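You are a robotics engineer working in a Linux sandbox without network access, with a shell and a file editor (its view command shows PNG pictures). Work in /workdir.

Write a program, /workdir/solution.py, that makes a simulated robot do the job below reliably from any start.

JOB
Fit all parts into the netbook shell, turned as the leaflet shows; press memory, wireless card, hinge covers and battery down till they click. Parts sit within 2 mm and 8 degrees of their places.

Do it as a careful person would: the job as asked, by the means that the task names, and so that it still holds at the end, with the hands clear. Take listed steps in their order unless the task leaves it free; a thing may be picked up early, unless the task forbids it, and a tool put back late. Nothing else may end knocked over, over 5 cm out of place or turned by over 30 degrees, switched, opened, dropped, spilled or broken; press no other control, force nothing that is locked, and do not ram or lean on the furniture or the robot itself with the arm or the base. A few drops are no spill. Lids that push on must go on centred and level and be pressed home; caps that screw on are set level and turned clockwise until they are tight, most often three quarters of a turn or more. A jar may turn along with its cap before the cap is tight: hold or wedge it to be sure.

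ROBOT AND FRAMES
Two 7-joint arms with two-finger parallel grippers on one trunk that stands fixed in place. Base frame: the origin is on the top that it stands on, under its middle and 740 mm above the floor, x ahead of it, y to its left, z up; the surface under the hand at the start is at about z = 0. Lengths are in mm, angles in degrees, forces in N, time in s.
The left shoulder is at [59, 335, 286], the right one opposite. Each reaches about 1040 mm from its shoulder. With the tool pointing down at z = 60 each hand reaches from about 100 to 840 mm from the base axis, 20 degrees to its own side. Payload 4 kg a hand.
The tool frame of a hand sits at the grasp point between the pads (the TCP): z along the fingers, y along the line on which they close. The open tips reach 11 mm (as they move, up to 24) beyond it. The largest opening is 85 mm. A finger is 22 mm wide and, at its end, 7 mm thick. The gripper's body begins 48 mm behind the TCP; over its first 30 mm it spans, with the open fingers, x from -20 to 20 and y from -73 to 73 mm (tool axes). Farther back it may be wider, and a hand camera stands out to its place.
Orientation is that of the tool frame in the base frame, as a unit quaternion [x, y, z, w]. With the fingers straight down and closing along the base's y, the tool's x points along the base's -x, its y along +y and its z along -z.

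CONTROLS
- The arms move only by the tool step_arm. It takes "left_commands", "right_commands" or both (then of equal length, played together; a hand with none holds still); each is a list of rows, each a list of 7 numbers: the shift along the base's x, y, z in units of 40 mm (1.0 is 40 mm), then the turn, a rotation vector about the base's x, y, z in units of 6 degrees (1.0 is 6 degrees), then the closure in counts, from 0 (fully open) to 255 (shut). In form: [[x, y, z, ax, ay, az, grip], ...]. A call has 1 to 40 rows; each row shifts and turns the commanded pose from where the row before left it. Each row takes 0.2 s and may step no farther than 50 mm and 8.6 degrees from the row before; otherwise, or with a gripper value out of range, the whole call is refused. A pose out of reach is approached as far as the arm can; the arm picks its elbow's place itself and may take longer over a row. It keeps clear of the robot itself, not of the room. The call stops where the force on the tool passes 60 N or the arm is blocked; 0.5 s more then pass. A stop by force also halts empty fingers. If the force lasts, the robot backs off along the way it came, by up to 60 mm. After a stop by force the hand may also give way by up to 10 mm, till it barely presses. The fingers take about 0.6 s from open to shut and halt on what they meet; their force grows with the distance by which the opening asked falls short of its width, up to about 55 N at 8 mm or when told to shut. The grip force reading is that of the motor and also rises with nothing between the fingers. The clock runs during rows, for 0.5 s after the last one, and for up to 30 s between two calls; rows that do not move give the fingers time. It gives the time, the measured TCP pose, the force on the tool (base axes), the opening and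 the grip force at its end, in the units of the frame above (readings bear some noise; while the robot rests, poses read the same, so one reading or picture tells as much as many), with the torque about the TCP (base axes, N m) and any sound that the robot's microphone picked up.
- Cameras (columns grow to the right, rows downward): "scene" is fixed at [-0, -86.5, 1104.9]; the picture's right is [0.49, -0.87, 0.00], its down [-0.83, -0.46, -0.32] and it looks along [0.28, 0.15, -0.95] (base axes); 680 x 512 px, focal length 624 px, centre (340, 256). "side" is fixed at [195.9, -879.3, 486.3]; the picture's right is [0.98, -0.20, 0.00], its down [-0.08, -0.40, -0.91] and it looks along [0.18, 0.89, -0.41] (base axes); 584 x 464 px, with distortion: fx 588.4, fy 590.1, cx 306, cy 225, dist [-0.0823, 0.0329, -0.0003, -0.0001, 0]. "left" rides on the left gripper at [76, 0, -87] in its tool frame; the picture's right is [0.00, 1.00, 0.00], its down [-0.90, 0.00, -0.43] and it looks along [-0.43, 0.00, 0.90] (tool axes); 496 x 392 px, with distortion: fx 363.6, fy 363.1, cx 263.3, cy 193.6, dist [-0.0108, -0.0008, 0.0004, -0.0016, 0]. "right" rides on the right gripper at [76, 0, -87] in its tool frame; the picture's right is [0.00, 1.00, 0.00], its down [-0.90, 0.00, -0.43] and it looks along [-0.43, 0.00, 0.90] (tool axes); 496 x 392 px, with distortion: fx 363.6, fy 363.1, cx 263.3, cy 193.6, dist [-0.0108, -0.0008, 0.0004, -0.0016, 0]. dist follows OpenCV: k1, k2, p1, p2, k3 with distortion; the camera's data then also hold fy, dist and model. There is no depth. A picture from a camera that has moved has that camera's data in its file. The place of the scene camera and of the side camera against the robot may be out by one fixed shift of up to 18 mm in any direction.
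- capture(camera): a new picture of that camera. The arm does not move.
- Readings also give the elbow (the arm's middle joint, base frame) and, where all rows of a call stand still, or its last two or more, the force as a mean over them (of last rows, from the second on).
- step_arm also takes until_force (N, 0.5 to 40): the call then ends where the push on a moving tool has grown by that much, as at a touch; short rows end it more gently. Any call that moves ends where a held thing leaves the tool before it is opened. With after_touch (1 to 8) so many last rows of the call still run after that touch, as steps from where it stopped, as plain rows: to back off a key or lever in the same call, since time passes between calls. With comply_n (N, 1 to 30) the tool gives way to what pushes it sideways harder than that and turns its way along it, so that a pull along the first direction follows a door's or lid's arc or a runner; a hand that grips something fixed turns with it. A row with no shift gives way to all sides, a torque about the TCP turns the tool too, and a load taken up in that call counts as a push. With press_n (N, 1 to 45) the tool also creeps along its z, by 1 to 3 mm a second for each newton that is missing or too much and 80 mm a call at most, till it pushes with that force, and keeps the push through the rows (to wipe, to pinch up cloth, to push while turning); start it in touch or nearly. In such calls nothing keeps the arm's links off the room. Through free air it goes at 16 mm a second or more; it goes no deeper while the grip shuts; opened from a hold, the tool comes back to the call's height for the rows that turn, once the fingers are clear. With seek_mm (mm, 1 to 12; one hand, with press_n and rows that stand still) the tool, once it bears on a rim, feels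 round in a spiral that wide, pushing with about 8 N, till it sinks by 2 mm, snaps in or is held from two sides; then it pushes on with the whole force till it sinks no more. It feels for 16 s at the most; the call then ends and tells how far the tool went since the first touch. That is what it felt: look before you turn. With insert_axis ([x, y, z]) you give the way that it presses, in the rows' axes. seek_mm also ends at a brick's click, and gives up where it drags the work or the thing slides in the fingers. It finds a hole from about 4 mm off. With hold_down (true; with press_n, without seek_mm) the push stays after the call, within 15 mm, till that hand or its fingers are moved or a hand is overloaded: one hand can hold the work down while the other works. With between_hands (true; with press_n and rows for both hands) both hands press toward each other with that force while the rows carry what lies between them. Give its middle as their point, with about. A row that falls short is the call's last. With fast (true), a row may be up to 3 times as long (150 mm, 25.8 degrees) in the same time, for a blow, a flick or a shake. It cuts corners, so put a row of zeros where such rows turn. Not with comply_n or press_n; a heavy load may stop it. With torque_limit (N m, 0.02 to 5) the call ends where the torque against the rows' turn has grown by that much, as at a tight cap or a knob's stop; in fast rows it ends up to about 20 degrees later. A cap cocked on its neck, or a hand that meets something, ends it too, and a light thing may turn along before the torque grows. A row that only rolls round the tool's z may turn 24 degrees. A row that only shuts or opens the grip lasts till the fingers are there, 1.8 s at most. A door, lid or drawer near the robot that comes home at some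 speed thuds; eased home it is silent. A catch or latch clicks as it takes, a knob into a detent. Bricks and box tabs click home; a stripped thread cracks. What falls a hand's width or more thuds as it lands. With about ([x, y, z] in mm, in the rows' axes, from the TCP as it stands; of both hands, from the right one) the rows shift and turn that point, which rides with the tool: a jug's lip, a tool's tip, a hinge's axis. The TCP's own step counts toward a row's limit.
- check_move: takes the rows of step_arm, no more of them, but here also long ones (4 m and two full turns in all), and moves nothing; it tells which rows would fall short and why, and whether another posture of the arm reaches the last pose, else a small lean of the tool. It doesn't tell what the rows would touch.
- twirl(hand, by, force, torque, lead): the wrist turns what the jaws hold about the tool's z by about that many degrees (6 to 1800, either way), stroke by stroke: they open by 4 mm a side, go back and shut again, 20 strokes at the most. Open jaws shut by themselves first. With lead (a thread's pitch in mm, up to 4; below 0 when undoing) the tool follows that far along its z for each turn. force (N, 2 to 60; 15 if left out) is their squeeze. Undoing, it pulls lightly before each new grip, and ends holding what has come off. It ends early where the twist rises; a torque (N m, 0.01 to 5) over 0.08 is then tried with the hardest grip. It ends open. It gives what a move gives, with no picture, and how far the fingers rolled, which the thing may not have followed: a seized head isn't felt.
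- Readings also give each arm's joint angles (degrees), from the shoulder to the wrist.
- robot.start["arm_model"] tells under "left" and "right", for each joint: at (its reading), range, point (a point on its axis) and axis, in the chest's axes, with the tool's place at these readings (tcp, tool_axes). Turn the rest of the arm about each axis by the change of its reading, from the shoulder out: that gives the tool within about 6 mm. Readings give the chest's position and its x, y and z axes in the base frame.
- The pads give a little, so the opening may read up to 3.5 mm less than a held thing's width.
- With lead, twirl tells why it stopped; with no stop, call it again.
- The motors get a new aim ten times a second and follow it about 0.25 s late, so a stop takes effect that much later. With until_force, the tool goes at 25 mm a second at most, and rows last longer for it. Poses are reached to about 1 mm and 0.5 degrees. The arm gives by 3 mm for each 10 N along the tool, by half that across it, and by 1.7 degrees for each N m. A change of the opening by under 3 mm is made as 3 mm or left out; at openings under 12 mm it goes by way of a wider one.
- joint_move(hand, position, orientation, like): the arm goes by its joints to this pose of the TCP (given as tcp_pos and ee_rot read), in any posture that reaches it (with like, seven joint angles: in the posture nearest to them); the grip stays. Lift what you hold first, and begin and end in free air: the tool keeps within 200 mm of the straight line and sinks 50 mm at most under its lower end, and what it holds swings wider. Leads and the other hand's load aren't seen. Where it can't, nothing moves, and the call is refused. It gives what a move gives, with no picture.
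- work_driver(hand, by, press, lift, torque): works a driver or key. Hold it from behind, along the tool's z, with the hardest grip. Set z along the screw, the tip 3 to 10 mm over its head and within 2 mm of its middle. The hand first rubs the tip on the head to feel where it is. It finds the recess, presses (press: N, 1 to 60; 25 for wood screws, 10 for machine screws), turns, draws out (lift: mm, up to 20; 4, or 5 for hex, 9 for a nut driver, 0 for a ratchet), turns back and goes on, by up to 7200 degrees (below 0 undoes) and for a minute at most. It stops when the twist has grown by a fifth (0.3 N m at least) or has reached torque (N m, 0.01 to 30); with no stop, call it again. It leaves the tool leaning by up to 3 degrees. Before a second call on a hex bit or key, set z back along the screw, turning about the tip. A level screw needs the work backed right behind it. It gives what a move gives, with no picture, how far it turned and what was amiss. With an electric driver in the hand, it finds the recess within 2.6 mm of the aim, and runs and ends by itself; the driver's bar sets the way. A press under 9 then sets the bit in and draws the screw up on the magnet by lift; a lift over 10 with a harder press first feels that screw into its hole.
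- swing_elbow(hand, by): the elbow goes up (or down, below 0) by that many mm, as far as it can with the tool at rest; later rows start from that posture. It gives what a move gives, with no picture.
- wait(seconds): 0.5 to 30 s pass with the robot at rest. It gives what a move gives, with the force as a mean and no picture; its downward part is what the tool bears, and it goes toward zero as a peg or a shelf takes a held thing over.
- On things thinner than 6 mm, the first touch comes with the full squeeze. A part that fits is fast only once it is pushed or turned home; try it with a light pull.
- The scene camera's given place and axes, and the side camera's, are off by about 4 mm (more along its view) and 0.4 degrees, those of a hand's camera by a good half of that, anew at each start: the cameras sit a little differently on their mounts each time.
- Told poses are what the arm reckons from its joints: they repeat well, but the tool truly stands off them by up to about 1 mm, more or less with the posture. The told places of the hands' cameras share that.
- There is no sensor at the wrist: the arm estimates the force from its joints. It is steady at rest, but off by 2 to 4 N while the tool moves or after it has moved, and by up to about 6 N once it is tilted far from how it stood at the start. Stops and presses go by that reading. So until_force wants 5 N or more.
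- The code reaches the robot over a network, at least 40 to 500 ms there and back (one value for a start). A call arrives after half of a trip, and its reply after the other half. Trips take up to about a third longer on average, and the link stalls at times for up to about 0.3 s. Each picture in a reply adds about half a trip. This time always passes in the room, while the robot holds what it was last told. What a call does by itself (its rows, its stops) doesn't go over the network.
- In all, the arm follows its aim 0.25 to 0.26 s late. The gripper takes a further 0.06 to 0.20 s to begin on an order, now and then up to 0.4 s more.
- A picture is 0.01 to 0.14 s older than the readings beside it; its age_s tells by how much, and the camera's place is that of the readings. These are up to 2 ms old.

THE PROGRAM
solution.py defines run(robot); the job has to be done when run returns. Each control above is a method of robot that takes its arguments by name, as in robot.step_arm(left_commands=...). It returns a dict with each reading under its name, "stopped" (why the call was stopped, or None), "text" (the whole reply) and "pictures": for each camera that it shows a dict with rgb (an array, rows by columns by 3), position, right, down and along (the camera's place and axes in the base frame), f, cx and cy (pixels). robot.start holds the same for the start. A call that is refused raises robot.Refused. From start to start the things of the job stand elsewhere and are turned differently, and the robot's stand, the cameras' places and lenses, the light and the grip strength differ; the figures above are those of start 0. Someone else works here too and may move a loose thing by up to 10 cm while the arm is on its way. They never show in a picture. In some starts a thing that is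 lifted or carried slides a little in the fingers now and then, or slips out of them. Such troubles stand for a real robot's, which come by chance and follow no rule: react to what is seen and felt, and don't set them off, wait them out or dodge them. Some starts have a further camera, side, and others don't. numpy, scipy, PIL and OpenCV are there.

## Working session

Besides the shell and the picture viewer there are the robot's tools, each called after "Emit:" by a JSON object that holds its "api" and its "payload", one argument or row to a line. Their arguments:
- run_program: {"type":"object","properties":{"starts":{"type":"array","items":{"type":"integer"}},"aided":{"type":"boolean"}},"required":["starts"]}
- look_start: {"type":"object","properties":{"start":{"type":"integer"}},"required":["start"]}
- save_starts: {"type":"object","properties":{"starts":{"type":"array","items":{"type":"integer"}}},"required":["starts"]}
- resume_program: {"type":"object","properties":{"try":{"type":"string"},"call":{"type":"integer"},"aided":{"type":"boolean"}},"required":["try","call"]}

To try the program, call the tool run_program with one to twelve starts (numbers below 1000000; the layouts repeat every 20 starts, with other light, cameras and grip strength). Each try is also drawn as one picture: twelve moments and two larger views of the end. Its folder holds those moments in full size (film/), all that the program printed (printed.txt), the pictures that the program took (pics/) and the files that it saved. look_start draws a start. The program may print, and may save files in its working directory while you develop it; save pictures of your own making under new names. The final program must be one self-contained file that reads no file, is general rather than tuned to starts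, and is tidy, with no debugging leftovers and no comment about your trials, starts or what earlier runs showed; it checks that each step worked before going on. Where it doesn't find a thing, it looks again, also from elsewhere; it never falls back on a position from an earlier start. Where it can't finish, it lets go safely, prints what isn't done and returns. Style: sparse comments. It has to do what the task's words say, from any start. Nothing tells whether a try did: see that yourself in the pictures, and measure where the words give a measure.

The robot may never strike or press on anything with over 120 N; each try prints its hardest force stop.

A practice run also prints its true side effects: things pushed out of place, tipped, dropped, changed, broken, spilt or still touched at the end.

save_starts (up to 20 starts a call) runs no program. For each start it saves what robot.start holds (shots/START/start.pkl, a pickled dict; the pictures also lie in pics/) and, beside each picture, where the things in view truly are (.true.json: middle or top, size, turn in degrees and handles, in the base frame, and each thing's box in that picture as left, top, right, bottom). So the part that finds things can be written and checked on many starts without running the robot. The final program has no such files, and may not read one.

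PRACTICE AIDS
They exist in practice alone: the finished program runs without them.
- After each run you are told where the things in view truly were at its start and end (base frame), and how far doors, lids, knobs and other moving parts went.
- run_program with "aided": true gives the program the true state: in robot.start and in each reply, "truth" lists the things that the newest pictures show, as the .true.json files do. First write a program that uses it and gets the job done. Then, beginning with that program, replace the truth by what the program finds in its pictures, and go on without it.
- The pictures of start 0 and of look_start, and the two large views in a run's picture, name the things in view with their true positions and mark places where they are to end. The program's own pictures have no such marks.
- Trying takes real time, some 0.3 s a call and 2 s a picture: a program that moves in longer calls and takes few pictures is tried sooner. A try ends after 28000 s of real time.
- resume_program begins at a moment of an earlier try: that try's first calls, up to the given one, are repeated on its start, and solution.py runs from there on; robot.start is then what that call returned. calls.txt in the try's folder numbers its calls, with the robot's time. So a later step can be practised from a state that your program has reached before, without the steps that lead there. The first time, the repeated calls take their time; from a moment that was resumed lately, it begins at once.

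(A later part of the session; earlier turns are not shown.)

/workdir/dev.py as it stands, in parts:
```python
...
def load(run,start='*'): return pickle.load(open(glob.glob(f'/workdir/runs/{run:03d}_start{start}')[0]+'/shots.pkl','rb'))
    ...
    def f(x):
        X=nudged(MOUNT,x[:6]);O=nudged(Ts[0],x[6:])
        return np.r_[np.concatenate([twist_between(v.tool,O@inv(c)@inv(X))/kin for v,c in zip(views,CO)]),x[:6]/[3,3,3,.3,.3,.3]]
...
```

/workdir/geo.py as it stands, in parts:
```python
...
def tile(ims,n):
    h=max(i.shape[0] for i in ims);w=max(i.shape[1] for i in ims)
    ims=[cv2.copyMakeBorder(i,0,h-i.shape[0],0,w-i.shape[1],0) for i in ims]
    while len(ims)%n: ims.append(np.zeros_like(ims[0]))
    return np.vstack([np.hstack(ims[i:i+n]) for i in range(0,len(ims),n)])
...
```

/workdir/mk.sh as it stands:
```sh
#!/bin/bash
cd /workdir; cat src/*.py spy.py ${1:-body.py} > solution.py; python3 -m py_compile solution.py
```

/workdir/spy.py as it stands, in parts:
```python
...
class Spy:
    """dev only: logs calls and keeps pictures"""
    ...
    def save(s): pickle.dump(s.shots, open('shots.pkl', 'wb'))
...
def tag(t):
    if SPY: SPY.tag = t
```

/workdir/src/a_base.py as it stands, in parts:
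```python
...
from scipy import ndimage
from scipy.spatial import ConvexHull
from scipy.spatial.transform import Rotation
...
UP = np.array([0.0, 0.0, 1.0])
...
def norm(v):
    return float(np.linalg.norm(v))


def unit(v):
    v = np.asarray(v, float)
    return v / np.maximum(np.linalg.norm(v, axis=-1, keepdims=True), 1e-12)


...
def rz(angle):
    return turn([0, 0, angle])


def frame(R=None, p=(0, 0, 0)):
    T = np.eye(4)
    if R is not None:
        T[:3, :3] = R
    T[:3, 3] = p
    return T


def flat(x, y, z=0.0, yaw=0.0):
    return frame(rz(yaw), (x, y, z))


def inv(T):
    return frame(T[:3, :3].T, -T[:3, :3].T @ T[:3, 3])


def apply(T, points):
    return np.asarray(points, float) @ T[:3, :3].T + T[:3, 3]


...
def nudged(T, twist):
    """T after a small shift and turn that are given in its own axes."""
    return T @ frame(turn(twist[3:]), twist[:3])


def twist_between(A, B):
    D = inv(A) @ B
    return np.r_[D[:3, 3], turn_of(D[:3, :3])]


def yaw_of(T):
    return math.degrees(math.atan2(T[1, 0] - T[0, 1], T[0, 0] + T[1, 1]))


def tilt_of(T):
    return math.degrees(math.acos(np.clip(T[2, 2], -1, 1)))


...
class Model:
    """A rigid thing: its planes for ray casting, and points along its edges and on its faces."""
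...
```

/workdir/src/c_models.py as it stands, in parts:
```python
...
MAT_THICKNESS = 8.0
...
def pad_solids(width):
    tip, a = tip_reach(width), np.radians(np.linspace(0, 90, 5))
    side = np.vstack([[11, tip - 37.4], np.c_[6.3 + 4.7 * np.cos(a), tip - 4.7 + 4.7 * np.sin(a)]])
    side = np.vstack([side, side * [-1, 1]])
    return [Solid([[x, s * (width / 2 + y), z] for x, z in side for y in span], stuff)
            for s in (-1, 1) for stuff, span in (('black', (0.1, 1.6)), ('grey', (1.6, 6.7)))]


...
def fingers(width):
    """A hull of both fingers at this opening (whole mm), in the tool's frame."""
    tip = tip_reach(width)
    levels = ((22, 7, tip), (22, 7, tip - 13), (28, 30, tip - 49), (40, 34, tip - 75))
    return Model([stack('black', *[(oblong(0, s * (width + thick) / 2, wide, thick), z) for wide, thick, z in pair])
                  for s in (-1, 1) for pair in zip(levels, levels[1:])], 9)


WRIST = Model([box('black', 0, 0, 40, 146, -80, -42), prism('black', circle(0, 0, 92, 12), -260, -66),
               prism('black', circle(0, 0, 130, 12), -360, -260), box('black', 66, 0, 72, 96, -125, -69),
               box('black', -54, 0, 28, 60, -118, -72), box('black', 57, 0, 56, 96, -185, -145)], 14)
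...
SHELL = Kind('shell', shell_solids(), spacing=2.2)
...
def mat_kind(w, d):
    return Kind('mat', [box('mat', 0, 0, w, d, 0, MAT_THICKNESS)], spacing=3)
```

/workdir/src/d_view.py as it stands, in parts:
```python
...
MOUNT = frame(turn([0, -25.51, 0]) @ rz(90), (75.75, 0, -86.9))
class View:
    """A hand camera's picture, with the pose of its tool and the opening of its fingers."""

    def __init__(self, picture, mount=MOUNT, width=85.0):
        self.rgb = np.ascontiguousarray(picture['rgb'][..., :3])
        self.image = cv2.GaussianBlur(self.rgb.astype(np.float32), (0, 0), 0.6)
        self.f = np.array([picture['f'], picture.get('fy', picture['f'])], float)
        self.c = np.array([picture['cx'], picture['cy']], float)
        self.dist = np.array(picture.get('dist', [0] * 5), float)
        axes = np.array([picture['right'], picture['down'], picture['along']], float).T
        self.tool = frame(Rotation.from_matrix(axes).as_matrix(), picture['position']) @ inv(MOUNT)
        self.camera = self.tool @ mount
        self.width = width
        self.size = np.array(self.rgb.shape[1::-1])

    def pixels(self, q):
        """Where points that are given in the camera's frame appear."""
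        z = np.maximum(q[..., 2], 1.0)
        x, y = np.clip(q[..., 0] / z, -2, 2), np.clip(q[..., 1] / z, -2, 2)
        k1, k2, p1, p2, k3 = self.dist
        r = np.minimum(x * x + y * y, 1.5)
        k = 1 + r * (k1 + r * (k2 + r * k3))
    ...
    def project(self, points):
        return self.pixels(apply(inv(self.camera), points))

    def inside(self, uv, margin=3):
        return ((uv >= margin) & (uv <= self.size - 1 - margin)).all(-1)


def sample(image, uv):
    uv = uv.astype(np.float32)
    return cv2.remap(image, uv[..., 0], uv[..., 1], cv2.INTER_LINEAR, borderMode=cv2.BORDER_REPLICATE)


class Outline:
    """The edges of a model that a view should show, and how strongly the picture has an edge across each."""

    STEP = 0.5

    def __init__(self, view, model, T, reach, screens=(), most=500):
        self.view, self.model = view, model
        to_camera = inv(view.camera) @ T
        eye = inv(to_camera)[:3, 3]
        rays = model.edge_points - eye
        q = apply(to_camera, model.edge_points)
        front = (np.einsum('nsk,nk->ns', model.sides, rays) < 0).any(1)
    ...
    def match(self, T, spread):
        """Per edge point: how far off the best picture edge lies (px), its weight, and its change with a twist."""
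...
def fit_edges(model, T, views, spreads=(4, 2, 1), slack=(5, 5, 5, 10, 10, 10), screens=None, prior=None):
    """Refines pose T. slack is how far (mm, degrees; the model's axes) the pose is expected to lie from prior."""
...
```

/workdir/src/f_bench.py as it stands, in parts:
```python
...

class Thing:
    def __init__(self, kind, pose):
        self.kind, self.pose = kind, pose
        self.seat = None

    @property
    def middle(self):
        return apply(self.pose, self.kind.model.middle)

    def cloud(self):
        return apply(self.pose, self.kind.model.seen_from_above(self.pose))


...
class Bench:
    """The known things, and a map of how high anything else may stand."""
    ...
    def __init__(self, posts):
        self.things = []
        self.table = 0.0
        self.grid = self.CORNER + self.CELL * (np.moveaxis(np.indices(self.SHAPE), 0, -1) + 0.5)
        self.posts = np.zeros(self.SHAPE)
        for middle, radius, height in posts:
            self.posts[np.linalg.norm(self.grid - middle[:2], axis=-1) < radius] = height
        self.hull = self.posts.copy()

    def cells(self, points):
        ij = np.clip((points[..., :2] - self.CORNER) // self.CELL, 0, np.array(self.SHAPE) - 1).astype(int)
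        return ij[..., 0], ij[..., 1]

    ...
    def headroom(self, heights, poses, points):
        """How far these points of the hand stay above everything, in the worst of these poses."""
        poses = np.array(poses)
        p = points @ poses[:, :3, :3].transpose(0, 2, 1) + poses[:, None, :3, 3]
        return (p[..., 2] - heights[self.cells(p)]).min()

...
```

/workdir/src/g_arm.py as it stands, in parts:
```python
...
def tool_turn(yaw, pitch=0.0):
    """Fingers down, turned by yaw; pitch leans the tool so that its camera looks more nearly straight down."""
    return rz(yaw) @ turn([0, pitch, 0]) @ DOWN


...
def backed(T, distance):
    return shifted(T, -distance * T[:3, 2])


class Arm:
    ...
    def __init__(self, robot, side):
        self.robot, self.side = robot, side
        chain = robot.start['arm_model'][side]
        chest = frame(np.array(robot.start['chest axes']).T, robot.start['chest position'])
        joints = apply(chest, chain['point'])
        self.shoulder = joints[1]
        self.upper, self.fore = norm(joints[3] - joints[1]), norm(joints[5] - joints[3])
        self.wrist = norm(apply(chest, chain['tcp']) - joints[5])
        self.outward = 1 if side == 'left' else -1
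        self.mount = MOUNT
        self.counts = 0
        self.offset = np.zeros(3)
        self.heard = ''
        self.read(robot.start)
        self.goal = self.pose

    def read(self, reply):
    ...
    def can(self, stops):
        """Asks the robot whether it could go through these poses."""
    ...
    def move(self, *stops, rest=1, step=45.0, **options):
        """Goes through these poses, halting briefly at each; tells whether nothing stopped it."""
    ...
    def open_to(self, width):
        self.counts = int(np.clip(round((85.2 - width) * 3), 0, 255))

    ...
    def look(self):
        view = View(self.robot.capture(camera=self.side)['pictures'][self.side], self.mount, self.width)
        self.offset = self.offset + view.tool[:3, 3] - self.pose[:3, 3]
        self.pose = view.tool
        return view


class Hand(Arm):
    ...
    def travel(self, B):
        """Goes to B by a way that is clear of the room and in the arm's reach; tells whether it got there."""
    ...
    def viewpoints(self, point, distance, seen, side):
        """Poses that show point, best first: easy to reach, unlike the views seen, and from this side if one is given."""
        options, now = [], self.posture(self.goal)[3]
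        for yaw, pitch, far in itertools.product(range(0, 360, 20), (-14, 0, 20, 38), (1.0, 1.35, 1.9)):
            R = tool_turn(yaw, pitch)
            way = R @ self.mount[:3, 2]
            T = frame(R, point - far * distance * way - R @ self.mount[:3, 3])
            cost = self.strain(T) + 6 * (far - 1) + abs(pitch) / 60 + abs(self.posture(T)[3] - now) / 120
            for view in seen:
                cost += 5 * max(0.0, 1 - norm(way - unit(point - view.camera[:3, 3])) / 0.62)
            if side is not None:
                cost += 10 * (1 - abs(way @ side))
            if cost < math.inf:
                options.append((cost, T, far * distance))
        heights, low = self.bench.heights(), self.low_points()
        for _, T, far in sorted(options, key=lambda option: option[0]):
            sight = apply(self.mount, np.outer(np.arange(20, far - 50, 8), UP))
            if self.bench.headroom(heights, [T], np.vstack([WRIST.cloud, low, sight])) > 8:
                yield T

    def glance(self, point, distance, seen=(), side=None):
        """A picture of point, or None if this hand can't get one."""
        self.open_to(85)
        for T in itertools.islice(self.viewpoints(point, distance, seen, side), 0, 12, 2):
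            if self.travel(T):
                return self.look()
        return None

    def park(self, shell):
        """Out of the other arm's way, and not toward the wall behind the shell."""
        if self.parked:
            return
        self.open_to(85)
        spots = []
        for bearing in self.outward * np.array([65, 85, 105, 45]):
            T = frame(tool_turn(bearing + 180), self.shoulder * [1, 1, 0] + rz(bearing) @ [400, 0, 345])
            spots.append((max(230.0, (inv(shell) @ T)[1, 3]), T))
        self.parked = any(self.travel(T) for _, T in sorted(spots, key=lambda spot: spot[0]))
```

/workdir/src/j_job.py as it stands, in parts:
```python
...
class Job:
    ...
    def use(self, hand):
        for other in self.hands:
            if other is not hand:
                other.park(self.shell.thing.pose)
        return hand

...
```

```bash
cd /workdir && python3 - <<'EOF'
p='src/d_view.py';s=open(p).read()
s=s.replace('''    def __init__(self, picture, mount=MOUNT, width=85.0):
        self.rgb = np.ascontiguousarray(picture['rgb'][..., :3])
        self.image = cv2.GaussianBlur(self.rgb.astype(np.float32), (0, 0), 0.6)
''','''    def __init__(self, picture, mount=MOUNT, width=85.0, gain=1.0):
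        self.rgb = np.ascontiguousarray(picture['rgb'][..., :3])
''')
s=s.replace('''        self.camera = self.tool @ mount
        self.width = width
        self.size = np.array(self.rgb.shape[1::-1])
''','''        self.width = width
        self.size = np.array(self.rgb.shape[1::-1])
        self.adjust(mount, gain)
        self.open = ~self.silhouette(fingers(round(width)), self.tool, 8)

    def adjust(self, mount, gain):
        self.camera = self.tool @ mount
        self.image = cv2.GaussianBlur((self.rgb * gain).astype(np.float32), (0, 0), 0.6)
''')
s=s.replace('''        return ((uv >= margin) & (uv <= self.size - 1 - margin)).all(-1)
''','''        return ((uv >= margin) & (uv <= self.size - 1 - margin)).all(-1)

    def pick(self, layer, points):
        """The values of a layer of this picture where points appear, and whether they do appear."""
        uv = self.project(points)
        u, v = np.moveaxis(np.clip(uv + 0.5, 0, self.size - 1).astype(int), -1, 0)
        return layer[v, u], self.inside(uv, 1) & self.open[v, u]

    def silhouette(self, model, T, grow=0):
        mask = np.zeros(self.rgb.shape[:2], np.uint8)
        for solid in model.solids:
            corners = (self.project(apply(T, solid.points)) * 8).round().astype(np.int32)
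            cv2.fillConvexPoly(mask, cv2.convexHull(corners), 1, shift=3)
        return cv2.dilate(mask, disc(grow)) > 0


def disc(radius):
    return cv2.getStructuringElement(cv2.MORPH_ELLIPSE, (2 * radius + 1,) * 2)
''')
open(p,'w').write(s)

p='src/g_arm.py';s=open(p).read()
s=s.replace("        self.mount = MOUNT\n","        self.mount, self.gain = MOUNT, 1.0\n")
s=s.replace("self.mount, self.width)\n","self.mount, self.width, self.gain)\n")
s=s.replace("""            sight = apply(self.mount, np.outer(np.arange(20, far - 50, 8), UP))
""","""            sight = apply(self.mount, np.outer(np.arange(20, 30 if side is UP else far - 50, 8), UP))
""")
open(p,'w').write(s)

p='src/f_bench.py';s=open(p).read()
s=s.replace("self.hull = self.posts.copy()","self.hull = np.maximum(self.posts, UNSEEN)")
s=s.replace("class Thing:","UNSEEN = 285.0\n\n\nclass Thing:")
open(p,'w').write(s)
EOF
cat > src/i_find.py <<'EOF'

# ---------------------------------------------------------------- finding the shell and the mat; calibrating a camera

def own_fingers(view):
    return [(fingers(round(view.width)), view.tool, 1.0)]


def blue_map(bench, views):
    """Per cell of the bench: 1 where the views show the mat's blue, -1 where they show something else, 0 unseen."""
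    points = np.dstack([bench.grid, np.full(bench.SHAPE, bench.table + MAT_THICKNESS)])
    votes, count = np.zeros(bench.SHAPE), np.zeros(bench.SHAPE)
    for view in views:
        r, g, b = np.moveaxis(view.image, -1, 0)
        blue, shown = view.pick((g + b) / 2 > 1.35 * r + 3, points)
        votes += shown * (2 * blue - 1)
        count += shown
    return votes / np.maximum(count, 1)


def guess_shell(bench, views):
    """Where a gap in the blue is most like the shell's outline; a score of 2 is a perfect match."""
    blue = blue_map(bench, views).astype(np.float32)
    half = round(200 / bench.CELL)
    spots = bench.CELL * (np.moveaxis(np.indices((2 * half + 1,) * 2), 0, -1) - half)
    best = -math.inf, None
    for yaw in range(-180, 0, 5):
        beyond = (np.abs(spots @ rz(yaw)[:2, :2]) - SHELL.model.size[:2] / 2).max(-1)
        inner, outer = beyond < -3, (beyond > 3) & (beyond < 25)
        score = cv2.filter2D(blue, -1, outer / outer.sum() - inner / inner.sum(), borderType=cv2.BORDER_CONSTANT)
        ij = np.unravel_index(score.argmax(), score.shape)
        if score[ij] > best[0]:
            best = score[ij], flat(*bench.grid[ij], bench.table + MAT_THICKNESS, yaw)
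    return best


def fit_shell(guess, views):
    """The better fit of the shell's two ways round."""
    return max((fit_edges(SHELL.model, guess @ flat(0, 0, 0, yaw), views, (8, 5, 3, 1.5, 1), (8, 8, 2, 0.1, 0.1, 4),
                          own_fingers) for yaw in (0, 180)), key=lambda fit: fit.score)


def find_mat(bench, views, shell):
    blue = ndimage.binary_opening(blue_map(bench, views) > 0, iterations=2)
    labels = ndimage.label(blue)[0]
    near = blue & (np.linalg.norm(bench.grid - shell[:2, 3], axis=-1) < 200)
    cells = bench.grid[labels == np.bincount(labels[near]).argmax()]
    middle, size, yaw = cv2.minAreaRect(cells.astype(np.float32))
    pose = flat(*middle, bench.table, yaw)
    for _ in range(2):
        kind = mat_kind(*np.round(size))
        sides = []
        for axis, sign in itertools.product((0, 1), (-1, 1)):
            slack = np.r_[np.full(5, 0.01), 0.01]
            sides.append(0)
    return Thing(mat_kind(*np.round(np.array(size) + bench.CELL)), pose)


PADS = Model(pad_solids(85.1), 1.5)


def calibrate(views, shell):
    """Where the camera sits on its tool, from pictures of the shell and of the open finger pads; and the shell's pose."""
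    fits = [fit_edges(SHELL.model, shell, [view], (7, 4, 2, 1), (4, 4, 4, 0.3, 0.3, 0.5), own_fingers) for view in views]
    seen = [(view.tool, inv(view.camera) @ fit.pose) for view, fit in zip(views, fits) if fit.score > 0.35]
    view, pads = max(((view, fit_edges(PADS, view.tool, [view], (8, 5, 3, 1.5, 1), (3, 3, 3, 0.3, 0.3, 0.3)))
                      for view in views), key=lambda pair: pair[1].score)
    pads = inv(view.camera) @ pads.pose

    def misfit(x):
        mount, place = nudged(MOUNT, x[:6]), nudged(shell, x[6:])
        errors = [twist_between(tool, place @ inv(mount @ T)) / [0.3, 0.3, 0.3, 0.05, 0.05, 0.05] for tool, T in seen]
        return np.concatenate(errors + [x[:6] / [3, 3, 3, 0.3, 0.3, 0.3], x[6:] / 30, (mount @ pads)[:3, 3] / [0.5, 0.2, 0.15]])

    r = least_squares(misfit, np.zeros(12), loss='soft_l1')
    note('calib', r.x, r.fun[-3:], [round(f.score, 2) for f in fits], np.abs(r.fun[:-15]).max())
    return nudged(MOUNT, r.x[:6]), nudged(shell, r.x[6:])
EOF
sed -i 's/^from scipy.spatial import ConvexHull/from scipy.optimize import least_squares\nfrom scipy.spatial import ConvexHull/' src/a_base.py
cat > body_survey.py <<'EOF'
import traceback
def run(robot):
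    global SPY
    SPY=robot=Spy(robot)
    try:
        j=Job(robot);b=j.bench;views=[]
        tag('first')
        for h in j.hands:
            v=h.glance(h.pose[:3,3]*[1,1,0],520,side=UP)
            if v: views.append(v)
        sc,G=guess_shell(b,views);f=fit_shell(G,views);note('guess',sc,G[:3,3],yaw_of(G),f.score,f.pose[:3,3],yaw_of(f.pose))
        j.shell.thing=Thing(SHELL,f.pose);b.things=[j.shell.thing]
        tag('over');v=j.glance(G[:3,3],420,side=UP);f=fit_shell(G,[v]);note('over',f.score,f.pose[:3,3],yaw_of(f.pose));S=j.shell.thing.pose=f.pose
        for h in sorted(j.hands,key=lambda h:h.parked):
            j.use(h);b.hull=np.maximum(b.posts,UNSEEN);tag('survey');todo=[]
            for x,y in itertools.product((-330,-110,110,330),(-250,-60,120)):
                p=apply(S,[x,y,0])
                if min(j.hands,key=lambda a:abs(norm((p-a.shoulder)[:2])-400)) is h: todo.append(p)
            while todo:
                todo.sort(key=lambda p:-norm(p-h.pose[:3,3]));p=todo.pop();t=time.time()
                v=h.glance(p,420,side=UP);note('survey',apply(inv(S),p),v is not None)
            q=apply(inv(S),np.dstack([b.grid,b.hull]))
            hull=np.maximum(b.posts,np.where((abs(q[...,0]-15)<215)&(q[...,1]>170),np.minimum(280,(q[...,1]-168)*2),30))
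            b.hull=np.maximum(hull,np.where((abs(q[...,0])>400)|(q[...,1]>300),285,0))
            tag('calib');seen=[]
            for k in range(4):
                v=h.glance(S[:3,3],290,seen)
                if v: seen.append(v)
            h.mount,T=calibrate(seen,S);note('shell',T[:3,3],yaw_of(T),tilt_of(T))
    except Exception: note(traceback.format_exc());print('EXC')
    finally: robot.save()
EOF
./mk.sh body_survey.py; python3 - <<'EOF'
exec(open('/workdir/dev.py').read())
note=print
for st in (0,1):
    S=load(5,st);print([s['tag'] for s in S])
    V=[View(s) for s in S[:2]];b=Bench([]);t=time.time()
    sc,G=guess_shell(b,V);print(time.time()-t);f=fit_shell(G,V);print(sc,G[:3,3],yaw_of(G),f.score,f.pose[:3,3],yaw_of(f.pose),time.time()-t)
cv2.imwrite('v/a.png',tile([(v.rgb*(.5+.5*v.open[...,None])+60*~v.open[...,None]).astype(np.uint8)[:,:,::-1] for v in V],2))
EOF
```

```text
['first', 'first', 'survey', 'survey', 'survey', 'survey', 'shell', 'shell', 'finger', 'finger', 'finger', 'finger', 'finger', 'shell', 'shell', 'shell', 'survey', 'survey', 'survey', 'survey', 'shell', 'shell', 'finger', 'finger', 'finger', 'finger', 'finger', 'shell', 'shell', 'shell']
0.365131139755249
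1.9956874 [352.5  -2.5   8. ] -90.0 0.6642841713407052 [353.45   0.2    8.78] -90.01875255779171 1.3514771461486816
['first', 'first', 'survey', 'survey', 'survey', 'survey', 'shell', 'shell', 'finger', 'finger', 'finger', 'finger', 'finger', 'shell', 'shell', 'shell', 'survey', 'survey', 'survey', 'survey', 'shell', 'shell', 'finger', 'finger', 'finger', 'finger', 'finger', 'shell', 'shell', 'shell']
0.3655381202697754
1.3073473 [ 527.5 -242.5    8. ] -45.0 0.5970372009874603 [ 530.75 -243.65    5.59] -44.705537039532004 1.2370326519012451
```

View /workdir/v/a.png

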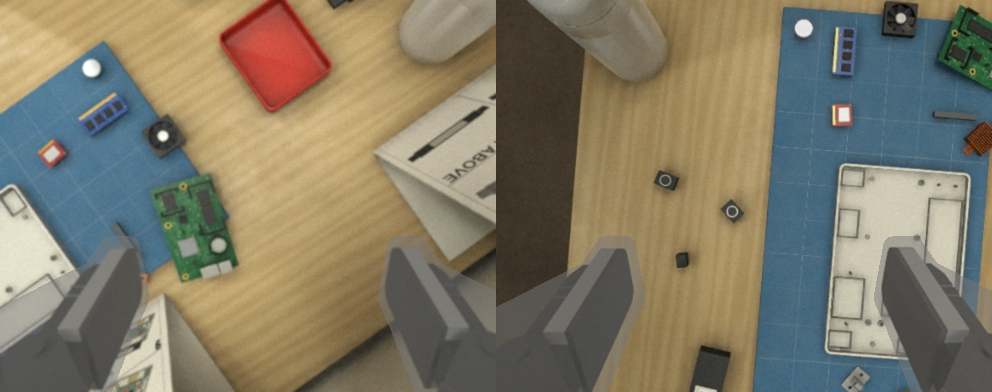

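Emit:
{"api": "run_program", "payload": {
  "starts": [1,15]
}}

```text
start 1: the program ran to its end; ended at 116 s after 89 calls; force stops 4, the hardest at 75 N; side effects: none; picture: runs/010_start1/film.png
truly, at the start (base frame, mm): green main board middle [396.0, 45.0, 20.0], turned -154.0 degrees; coin cell middle [199.0, -134.0, 18.0], turned -45.0 degrees; copper heat sink middle [478.0, -41.0, 14.0], turned -89.0 degrees; flat fan middle [275.0, -21.0, 14.0], turned 134.0 degrees; port board middle [749.0, -491.0, 14.0], turned -60.0 degrees; flash drive middle [736.0, -332.0, 13.0], turned -49.0 degrees; card reader middle [696.0, -366.0, 14.0], turned -18.0 degrees; charging inlet middle [840.0, -361.0, 8.0], turned 176.0 degrees; netbook speaker middle [234.0, -417.0, 8.0], turned -62.0 degrees; drive buffer middle [810.0, -450.0, 15.0], turned -160.0 degrees; lid hinge middle [624.0, -397.0, 17.0], turned 8.0 degrees; netbook speaker middle [328.0, -374.0, 8.0], turned 92.0 degrees; drive buffer middle [690.0, -416.0, 15.0], turned 77.0 degrees; lid hinge middle [639.0, -474.0, 17.0], turned -45.0 degrees; blue memory module middle [259.0, -109.0, 17.0], turned -45.0 degrees; wireless card middle [325.0, -170.0, 17.0], turned -39.0 degrees
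truly, at the end (base frame, mm): green main board middle [396.0, 45.0, 20.0], turned -154.0 degrees; coin cell middle [199.0, -134.0, 18.0], turned -45.0 degrees; copper heat sink middle [478.0, -41.0, 14.0], turned -89.0 degrees; flat fan middle [275.0, -21.0, 14.0], turned 134.0 degrees; port board middle [749.0, -491.0, 14.0], turned -60.0 degrees; flash drive middle [736.0, -332.0, 13.0], turned -49.0 degrees; card reader middle [696.0, -366.0, 14.0], turned -18.0 degrees; charging inlet middle [840.0, -361.0, 8.0], turned 176.0 degrees; netbook speaker middle [234.0, -417.0, 8.0], turned -62.0 degrees; drive buffer middle [810.0, -450.0, 15.0], turned -160.0 degrees; lid hinge middle [624.0, -397.0, 17.0], turned 8.0 degrees; netbook speaker middle [328.0, -374.0, 8.0], turned 92.0 degrees; drive buffer middle [690.0, -416.0, 15.0], turned 77.0 degrees; lid hinge middle [639.0, -474.0, 17.0], turned -45.0 degrees; blue memory module middle [259.0, -109.0, 17.0], turned -45.0 degrees; wireless card middle [325.0, -170.0, 17.0], turned -39.0 degrees

start 15: the program ran to its end; ended at 128 s after 74 calls; force stops 0; side effects: none; picture: runs/010_start15/film.png
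truly, at the start (base frame, mm): green main board middle [517.0, 79.0, 19.0], turned 76.0 degrees; coin cell middle [246.0, 65.0, 18.0], turned -90.0 degrees; copper heat sink middle [373.0, -38.0, 14.0], turned -95.0 degrees; flat fan middle [371.0, 55.0, 14.0], turned -86.0 degrees; port board middle [441.0, -528.0, 14.0], turned -164.0 degrees; flash drive middle [486.0, -455.0, 13.0], turned -94.0 degrees; card reader middle [419.0, -415.0, 14.0], turned -26.0 degrees; charging inlet middle [313.0, -555.0, 16.0], turned -78.0 degrees; netbook speaker middle [152.0, 59.0, 8.0], turned -7.0 degrees; drive buffer middle [410.0, -585.0, 15.0], turned -133.0 degrees; lid hinge middle [349.0, -440.0, 17.0], turned -95.0 degrees; netbook speaker middle [154.0, -316.0, 8.0], turned 17.0 degrees; drive buffer middle [344.0, -563.0, 15.0], turned 99.0 degrees; lid hinge middle [314.0, -500.0, 17.0], turned -152.0 degrees; blue memory module middle [306.0, 40.0, 17.0], turned -90.0 degrees; wireless card middle [309.0, -50.0, 17.0], turned -84.0 degrees
truly, at the end (base frame, mm): green main board middle [517.0, 79.0, 19.0], turned 76.0 degrees; coin cell middle [246.0, 65.0, 18.0], turned -90.0 degrees; copper heat sink middle [373.0, -38.0, 14.0], turned -95.0 degrees; flat fan middle [371.0, 55.0, 14.0], turned -86.0 degrees; port board middle [441.0, -528.0, 14.0], turned -164.0 degrees; flash drive middle [486.0, -455.0, 13.0], turned -94.0 degrees; card reader middle [419.0, -415.0, 14.0], turned -26.0 degrees; charging inlet middle [313.0, -555.0, 16.0], turned -78.0 degrees; netbook speaker middle [152.0, 59.0, 8.0], turned -7.0 degrees; drive buffer middle [410.0, -585.0, 15.0], turned -133.0 degrees; lid hinge middle [349.0, -440.0, 17.0], turned -95.0 degrees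; netbook speaker middle [154.0, -316.0, 8.0], turned 17.0 degrees; drive buffer middle [344.0, -563.0, 15.0], turned 99.0 degrees; lid hinge middle [314.0, -500.0, 17.0], turned -152.0 degrees; blue memory module middle [306.0, 40.0, 17.0], turned -90.0 degrees; wireless card middle [309.0, -50.0, 17.0], turned -84.0 degrees
```

```bash
cd /workdir; for d in runs/010* runs/011*; do echo $d; grep -v "^  #" $d/log.txt | cut -c1-200; grep -c "fall short" $d/log.txt;  done
```

```text
runs/010_start1
guess 1.6353556 [ 532.5 -247.5    8. ] -45.0 0.6080115346003806 [ 531.82 -244.55    4.43] -44.84728413763481
over 0.666226863633932 [ 533.62 -245.59    7.19] -44.71470850339724
survey [-330.  120.   -0.] True
survey [-330.  -60.   -0.] True
survey [-330. -250.   -0.] True
calib [-0.04  0.55 -3.67 -0.06  0.01  0.05 -1.57 -0.77  0.43 -0.01  0.06 -0.1 ] [-0.76  0.11  0.2 ] [np.float64(0.62), np.float64(0.61), np.float64(0.59), np.float64(0.63)] 0.83048287458098
shell [ 531.96 -245.04    7.62] -44.81402111784993 0.05976337125025054
survey [ 110. -250.    0.] True
survey [110. -60.   0.] True
survey [110. 120.  -0.] True
survey [-110.  120.   -0.] True
survey [-110.  -60.   -0.] True
survey [-110. -250.    0.] True
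survey [ 330. -250.    0.] True
survey [330. -60.   0.] True
survey [330. 120.   0.] True
calib [ 0.75  0.88 -0.78  0.    0.01  0.13 -0.81 -0.11  0.75 -0.    0.02 -0.13] [-0.08 -0.05  0.38] [np.float64(0.7), np.float64(0.7), np.float64(0.68), np.float64(0.67)] 1.6238836220398887
shell [ 532.97 -245.1     7.95] -44.842329046936165 0.020212880304746005
0
runs/010_start15
guess 1.6962185 [ 397.5 -257.5    8. ] -90.0 0.37184537857201844 [ 400.68 -254.29    9.55] -91.78879868636643
over 0.6525404473995098 [ 400.11 -251.56    6.3 ] -89.71198323604084
survey [110. -60.   0.] True
survey [110. 120.  -0.] True
survey [-110.  120.   -0.] True
survey [-110.  -60.    0.] True
survey [-330. -250.    0.] True
survey [ 110. -250.    0.] True
survey [ 330. -250.    0.] True
survey [330. -60.   0.] True
survey [330. 120.  -0.] True
calib [-2.5   1.71 -1.83  0.03  0.05  0.1  -1.6   2.06  1.84 -0.05 -0.   -0.08] [-0.21  0.25  0.12] [np.float64(0.65), np.float64(0.66), np.float64(0.68), np.float64(0.69)] 1.1689894944862544
shell [ 402.16 -249.96    8.14] -89.7874994865491 0.050876274399125496
survey [-330.  -60.    0.] True
survey [-330.  120.   -0.] True
survey [-110. -250.    0.] True
calib [ 1.66  3.26 -0.96  0.02  0.06 -0.14 -0.66  1.99  1.58 -0.11 -0.05 -0.27] [-0.8  -0.48  0.17] [np.float64(0.6), np.float64(0.65), np.float64(0.67), np.float64(0.65)] 3.7945994533001226
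shell [ 402.1  -250.9     7.88] -89.98417517183574 0.11979392928536846
0
runs/011*grep: runs/011*/log.txt: No such file or directory
grep: runs/011*/log.txt: No such file or directory
```

```bash
cd /workdir && grep -B3 -A1 "stopped" runs/010_start1/log.txt | cut -c1-330; head -20 runs/010_start1/log.txt | cut -c1-200
```

```text
  #1 check every row is in reach
  #2 t4 step l 20 g1 [547.0, 39.1, 378.4] F [1.1, -0.7, 0.2] w 85.2 0.0 q [16, 44, -5, 33, -22, 110, 102]  ['the left forearm leant on something, up to 39 N', 'hardest press of base, trunk or arm so far: 38 N', 'stops so far: 1', 'stopped in row 15 (left hand): the arm was blocked; the commanded pose is now the measured one']
  #3 check every row is in reach
--
  #8 pic 1 right first
guess 1.6353556 [ 532.5 -247.5    8. ] -45.0 0.6080115346003806 [ 531.82 -244.55    4.43] -44.84728413763481
  #9 check every row is in reach
  #10 t16 step l 38 g1 [515.5, 255.3, 372.0] F [1.3, -0.2, -1.2] w 85.2 0.0 q [18, 19, 15, 72, -6, 88, 95]  ['the left forearm leant on something, up to 48 N', 'hardest press of base, trunk or arm so far: 40 N', 'stops so far: 2', 'stopped in row 14 (left hand): the arm was blocked (forearm on something outside); the commanded p
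  #11 check every row is in reach
  #12 t18 step l 26 g1 [511.1, 249.2, 373.2] F [0.7, 0.6, -0.6] w 85.2 0.1 q [18, 17, 15, 74, -9, 86, 87]  ['the left forearm leant on something, up to 55 N', 'hardest press of base, trunk or arm so far: 40 N', 'stops so far: 3', 'stopped in row 4 (left hand): the arm was blocked (forearm on something outside); the commanded pos
  #13 check every row is in reach
  #14 t20 step l 23 g1 [506.9, 241.9, 375.2] F [0.8, 0.6, 0.4] w 85.2 0.1 q [19, 15, 18, 77, -13, 84, 78]  ['the left forearm leant on something, up to 58 N', 'hardest press of base, trunk or arm so far: 48 N', 'stops so far: 4', 'stopped in row 5 (left hand): the arm was blocked (hand on something outside); the commanded pose i
  #15 check every row is in reach
  #16 t21 step l 19 g1 [505.7, 234.4, 381.4] F [-0.1, -0.7, 0.4] w 85.2 0.1 q [18, 13, 19, 80, -17, 81, 66]  ['the left forearm leant on something, up to 35 N', 'hardest press of base, trunk or arm so far: 48 N', 'stops so far: 5', 'stopped in row 5 (left hand): the arm was blocked (hand on something outside); the commanded pose
  #17 check every row is in reach
--
calib [-0.04  0.55 -3.67 -0.06  0.01  0.05 -1.57 -0.77  0.43 -0.01  0.06 -0.1 ] [-0.76  0.11  0.2 ] [np.float64(0.62), np.float64(0.61), np.float64(0.59), np.float64(0.63)] 0.83048287458098
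shell [ 531.96 -245.04    7.62] -44.81402111784993 0.05976337125025054
  #43 check every row is in reach
  #44 t67 step l 40 g1 [527.9, 221.3, 343.9] F [1.3, 1.2, -3.0] w 85.2 0.0 q [40, 26, 44, 72, -18, 89, -104]  ['hardest press of base, trunk or arm so far: 48 N', 'stops so far: 6, the hardest at 60 N', 'stopped in row 19 (left hand): the force on the tool passed its limit at 60 N (the readings are from after the stop); the comm
  #45 check every row is in reach
  #46 t69 step l 21 g1 [531.5, 227.6, 342.3] F [-1.1, -0.3, -1.7] w 85.2 0.0 q [43, 23, 44, 76, -12, 81, -102]  ['hardest press of base, trunk or arm so far: 48 N', 'stops so far: 7, the hardest at 75 N', 'stopped in row 3 (left hand): the force on the tool passed its limit at 75 N (the readings are from after the stop); the com
  #47 check every row is in reach
  #48 t70 step l 17 g1 [529.9, 235.8, 337.2] F [1.1, 0.9, -3.3] w 85.2 0.0 q [45, 22, 44, 80, -10, 77, -97]  ['hardest press of base, trunk or arm so far: 48 N', 'stops so far: 8, the hardest at 75 N', 'stopped in row 3 (left hand): the force on the tool passed its limit at 66 N (the readings are from after the stop); the comman
  #49 check every row is in reach
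  #50 t72 step l 13 g1 [525.9, 238.6, 337.3] F [0.7, 1.2, -1.9] w 85.2 0.1 q [48, 18, 45, 85, -7, 71, -93]  ['hardest press of base, trunk or arm so far: 48 N', 'stops so far: 9, the hardest at 75 N', 'stopped in row 3 (left hand): the force on the tool passed its limit at 70 N (the readings are from after the stop); the command
  #51 check every row is in reach
  #1 check every row is in reach
  #2 t4 step l 20 g1 [547.0, 39.1, 378.4] F [1.1, -0.7, 0.2] w 85.2 0.0 q [16, 44, -5, 33, -22, 110, 102]  ['the left forearm leant on something, up to 39 N', 'hardest press of base, trunk or arm so f
  #3 check every row is in reach
  #4 t8 step l 12 g1 [395.2, -21.6, 381.9] F [2.5, -0.1, -2.1] w 85.2 0.0 q [40, 25, -11, 62, 4, 94, 130]  ['the left forearm leant on something, up to 7 N', 'hardest press of base, trunk or arm so fa
  #5 pic 0 left first
  #6 check every row is in reach
  #7 t11 step r 10 g1 [419.6, -600.8, 409.9] F [-1.1, -1.5, -0.2] w 85.2 0.1 q [-17, 24, 14, 61, 13, 102, -108]  ['hardest press of base, trunk or arm so far: 38 N', 'stops so far: 1']
  #8 pic 1 right first
guess 1.6353556 [ 532.5 -247.5    8. ] -45.0 0.6080115346003806 [ 531.82 -244.55    4.43] -44.84728413763481
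  #9 check every row is in reach
  #10 t16 step l 38 g1 [515.5, 255.3, 372.0] F [1.3, -0.2, -1.2] w 85.2 0.0 q [18, 19, 15, 72, -6, 88, 95]  ['the left forearm leant on something, up to 48 N', 'hardest press of base, trunk or arm so 
  #11 check every row is in reach
  #12 t18 step l 26 g1 [511.1, 249.2, 373.2] F [0.7, 0.6, -0.6] w 85.2 0.1 q [18, 17, 15, 74, -9, 86, 87]  ['the left forearm leant on something, up to 55 N', 'hardest press of base, trunk or arm so f
  #13 check every row is in reach
  #14 t20 step l 23 g1 [506.9, 241.9, 375.2] F [0.8, 0.6, 0.4] w 85.2 0.1 q [19, 15, 18, 77, -13, 84, 78]  ['the left forearm leant on something, up to 58 N', 'hardest press of base, trunk or arm so f
  #15 check every row is in reach
  #16 t21 step l 19 g1 [505.7, 234.4, 381.4] F [-0.1, -0.7, 0.4] w 85.2 0.1 q [18, 13, 19, 80, -17, 81, 66]  ['the left forearm leant on something, up to 35 N', 'hardest press of base, trunk or arm so
  #17 check every row is in reach
  #18 t25 step r 12 g1 [533.6, -245.8, 318.0] F [-1.3, -2.7, -0.5] w 85.2 0.1 q [19, 26, -6, 74, 22, 85, -107]  ['hardest press of base, trunk or arm so far: 48 N', 'stops so far: 5']
  #19 pic 2 right over
```

View /workdir/runs/010_start1/film.png

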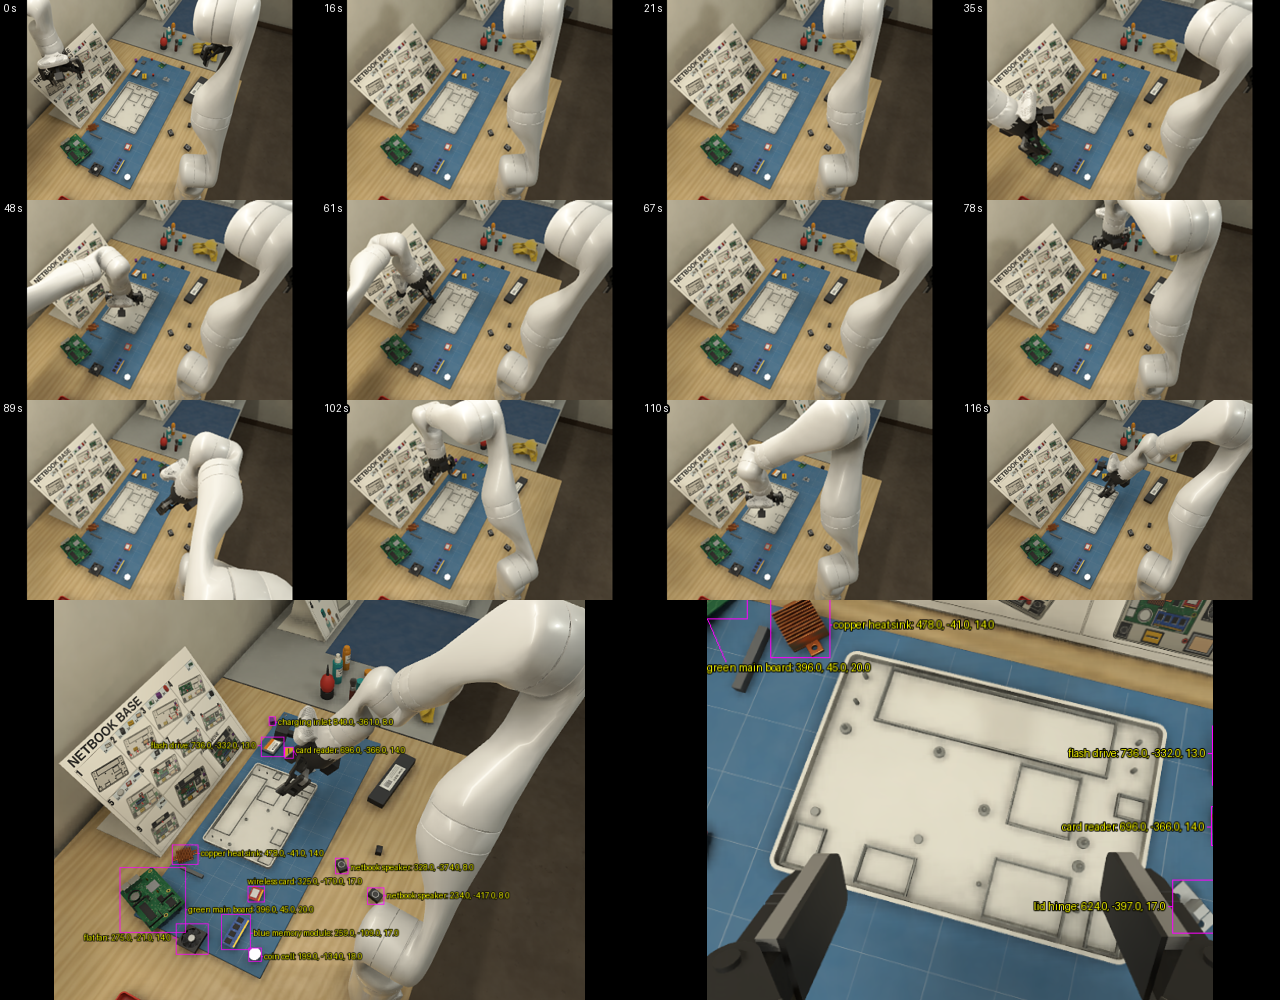

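```bash
cd /workdir
python3 - <<'EOF'
p='src/g_arm.py';s=open(p).read()
a=s.index("    def park(self, shell):")
s=s[:a]+'''    def peek(self, yaw):
        """A picture from on high that is taken without reaching out any further, for a room that isn't known yet."""
        self.open_to(85)
        out = (self.pose[:3, 3] - self.wrist * self.pose[:3, 2] - self.shoulder) * [1, 1, 0]
        wrist = self.shoulder * [1, 1, 0] + unit(out) * min(380.0, norm(out)) + UP * (390 + self.wrist)
        T = backed(frame(tool_turn(yaw, 12), wrist), -self.wrist)
        return self.look() if self.can([T]) and self.move(T) else None

    def park(self):
        """Out of the other arm's way."""
        if self.parked:
            return
        self.open_to(85)
        heights = self.bench.heights()
        for bearing, radius in itertools.product((65, 85, 45, 25, 5, -15, -35), (400, 320)):
            bearing *= self.outward
            T = frame(tool_turn(bearing + 180), self.shoulder * [1, 1, 0] + rz(bearing) @ [radius, 0, 345])
            if self.bench.headroom(heights, [T], WRIST.cloud) > 10 and self.travel(T):
                self.parked = True
                return
'''
open(p,'w').write(s)
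p='src/j_job.py';s=open(p).read()
s=s.replace("other.park(self.shell.thing.pose)","other.park()")
open(p,'w').write(s)
p='src/f_bench.py';s=open(p).read()
s=s.replace('''    def cells(self, points):''','''    def add_wall(self, shell):
        """Keeps the arms away from whatever stands behind the leaflet."""
        behind = (self.grid - shell[:2, 3]) @ shell[:2, 1] - 345
        self.posts = np.maximum(self.posts, np.where(behind > 0, UNSEEN + 12 * behind, 0))
        self.hull = np.maximum(self.hull, self.posts)

    def cells(self, points):''')
open(p,'w').write(s)
p='body_survey.py';s=open(p).read()
s=s.replace("v=h.glance(h.pose[:3,3]*[1,1,0],520,side=UP)","v=h.peek(0)")
s=s.replace("b.things=[j.shell.thing]\n","b.things=[j.shell.thing];b.add_wall(f.pose)\n")
open(p,'w').write(s)
EOF
./mk.sh body_survey.py
```

```text
(no output)
```

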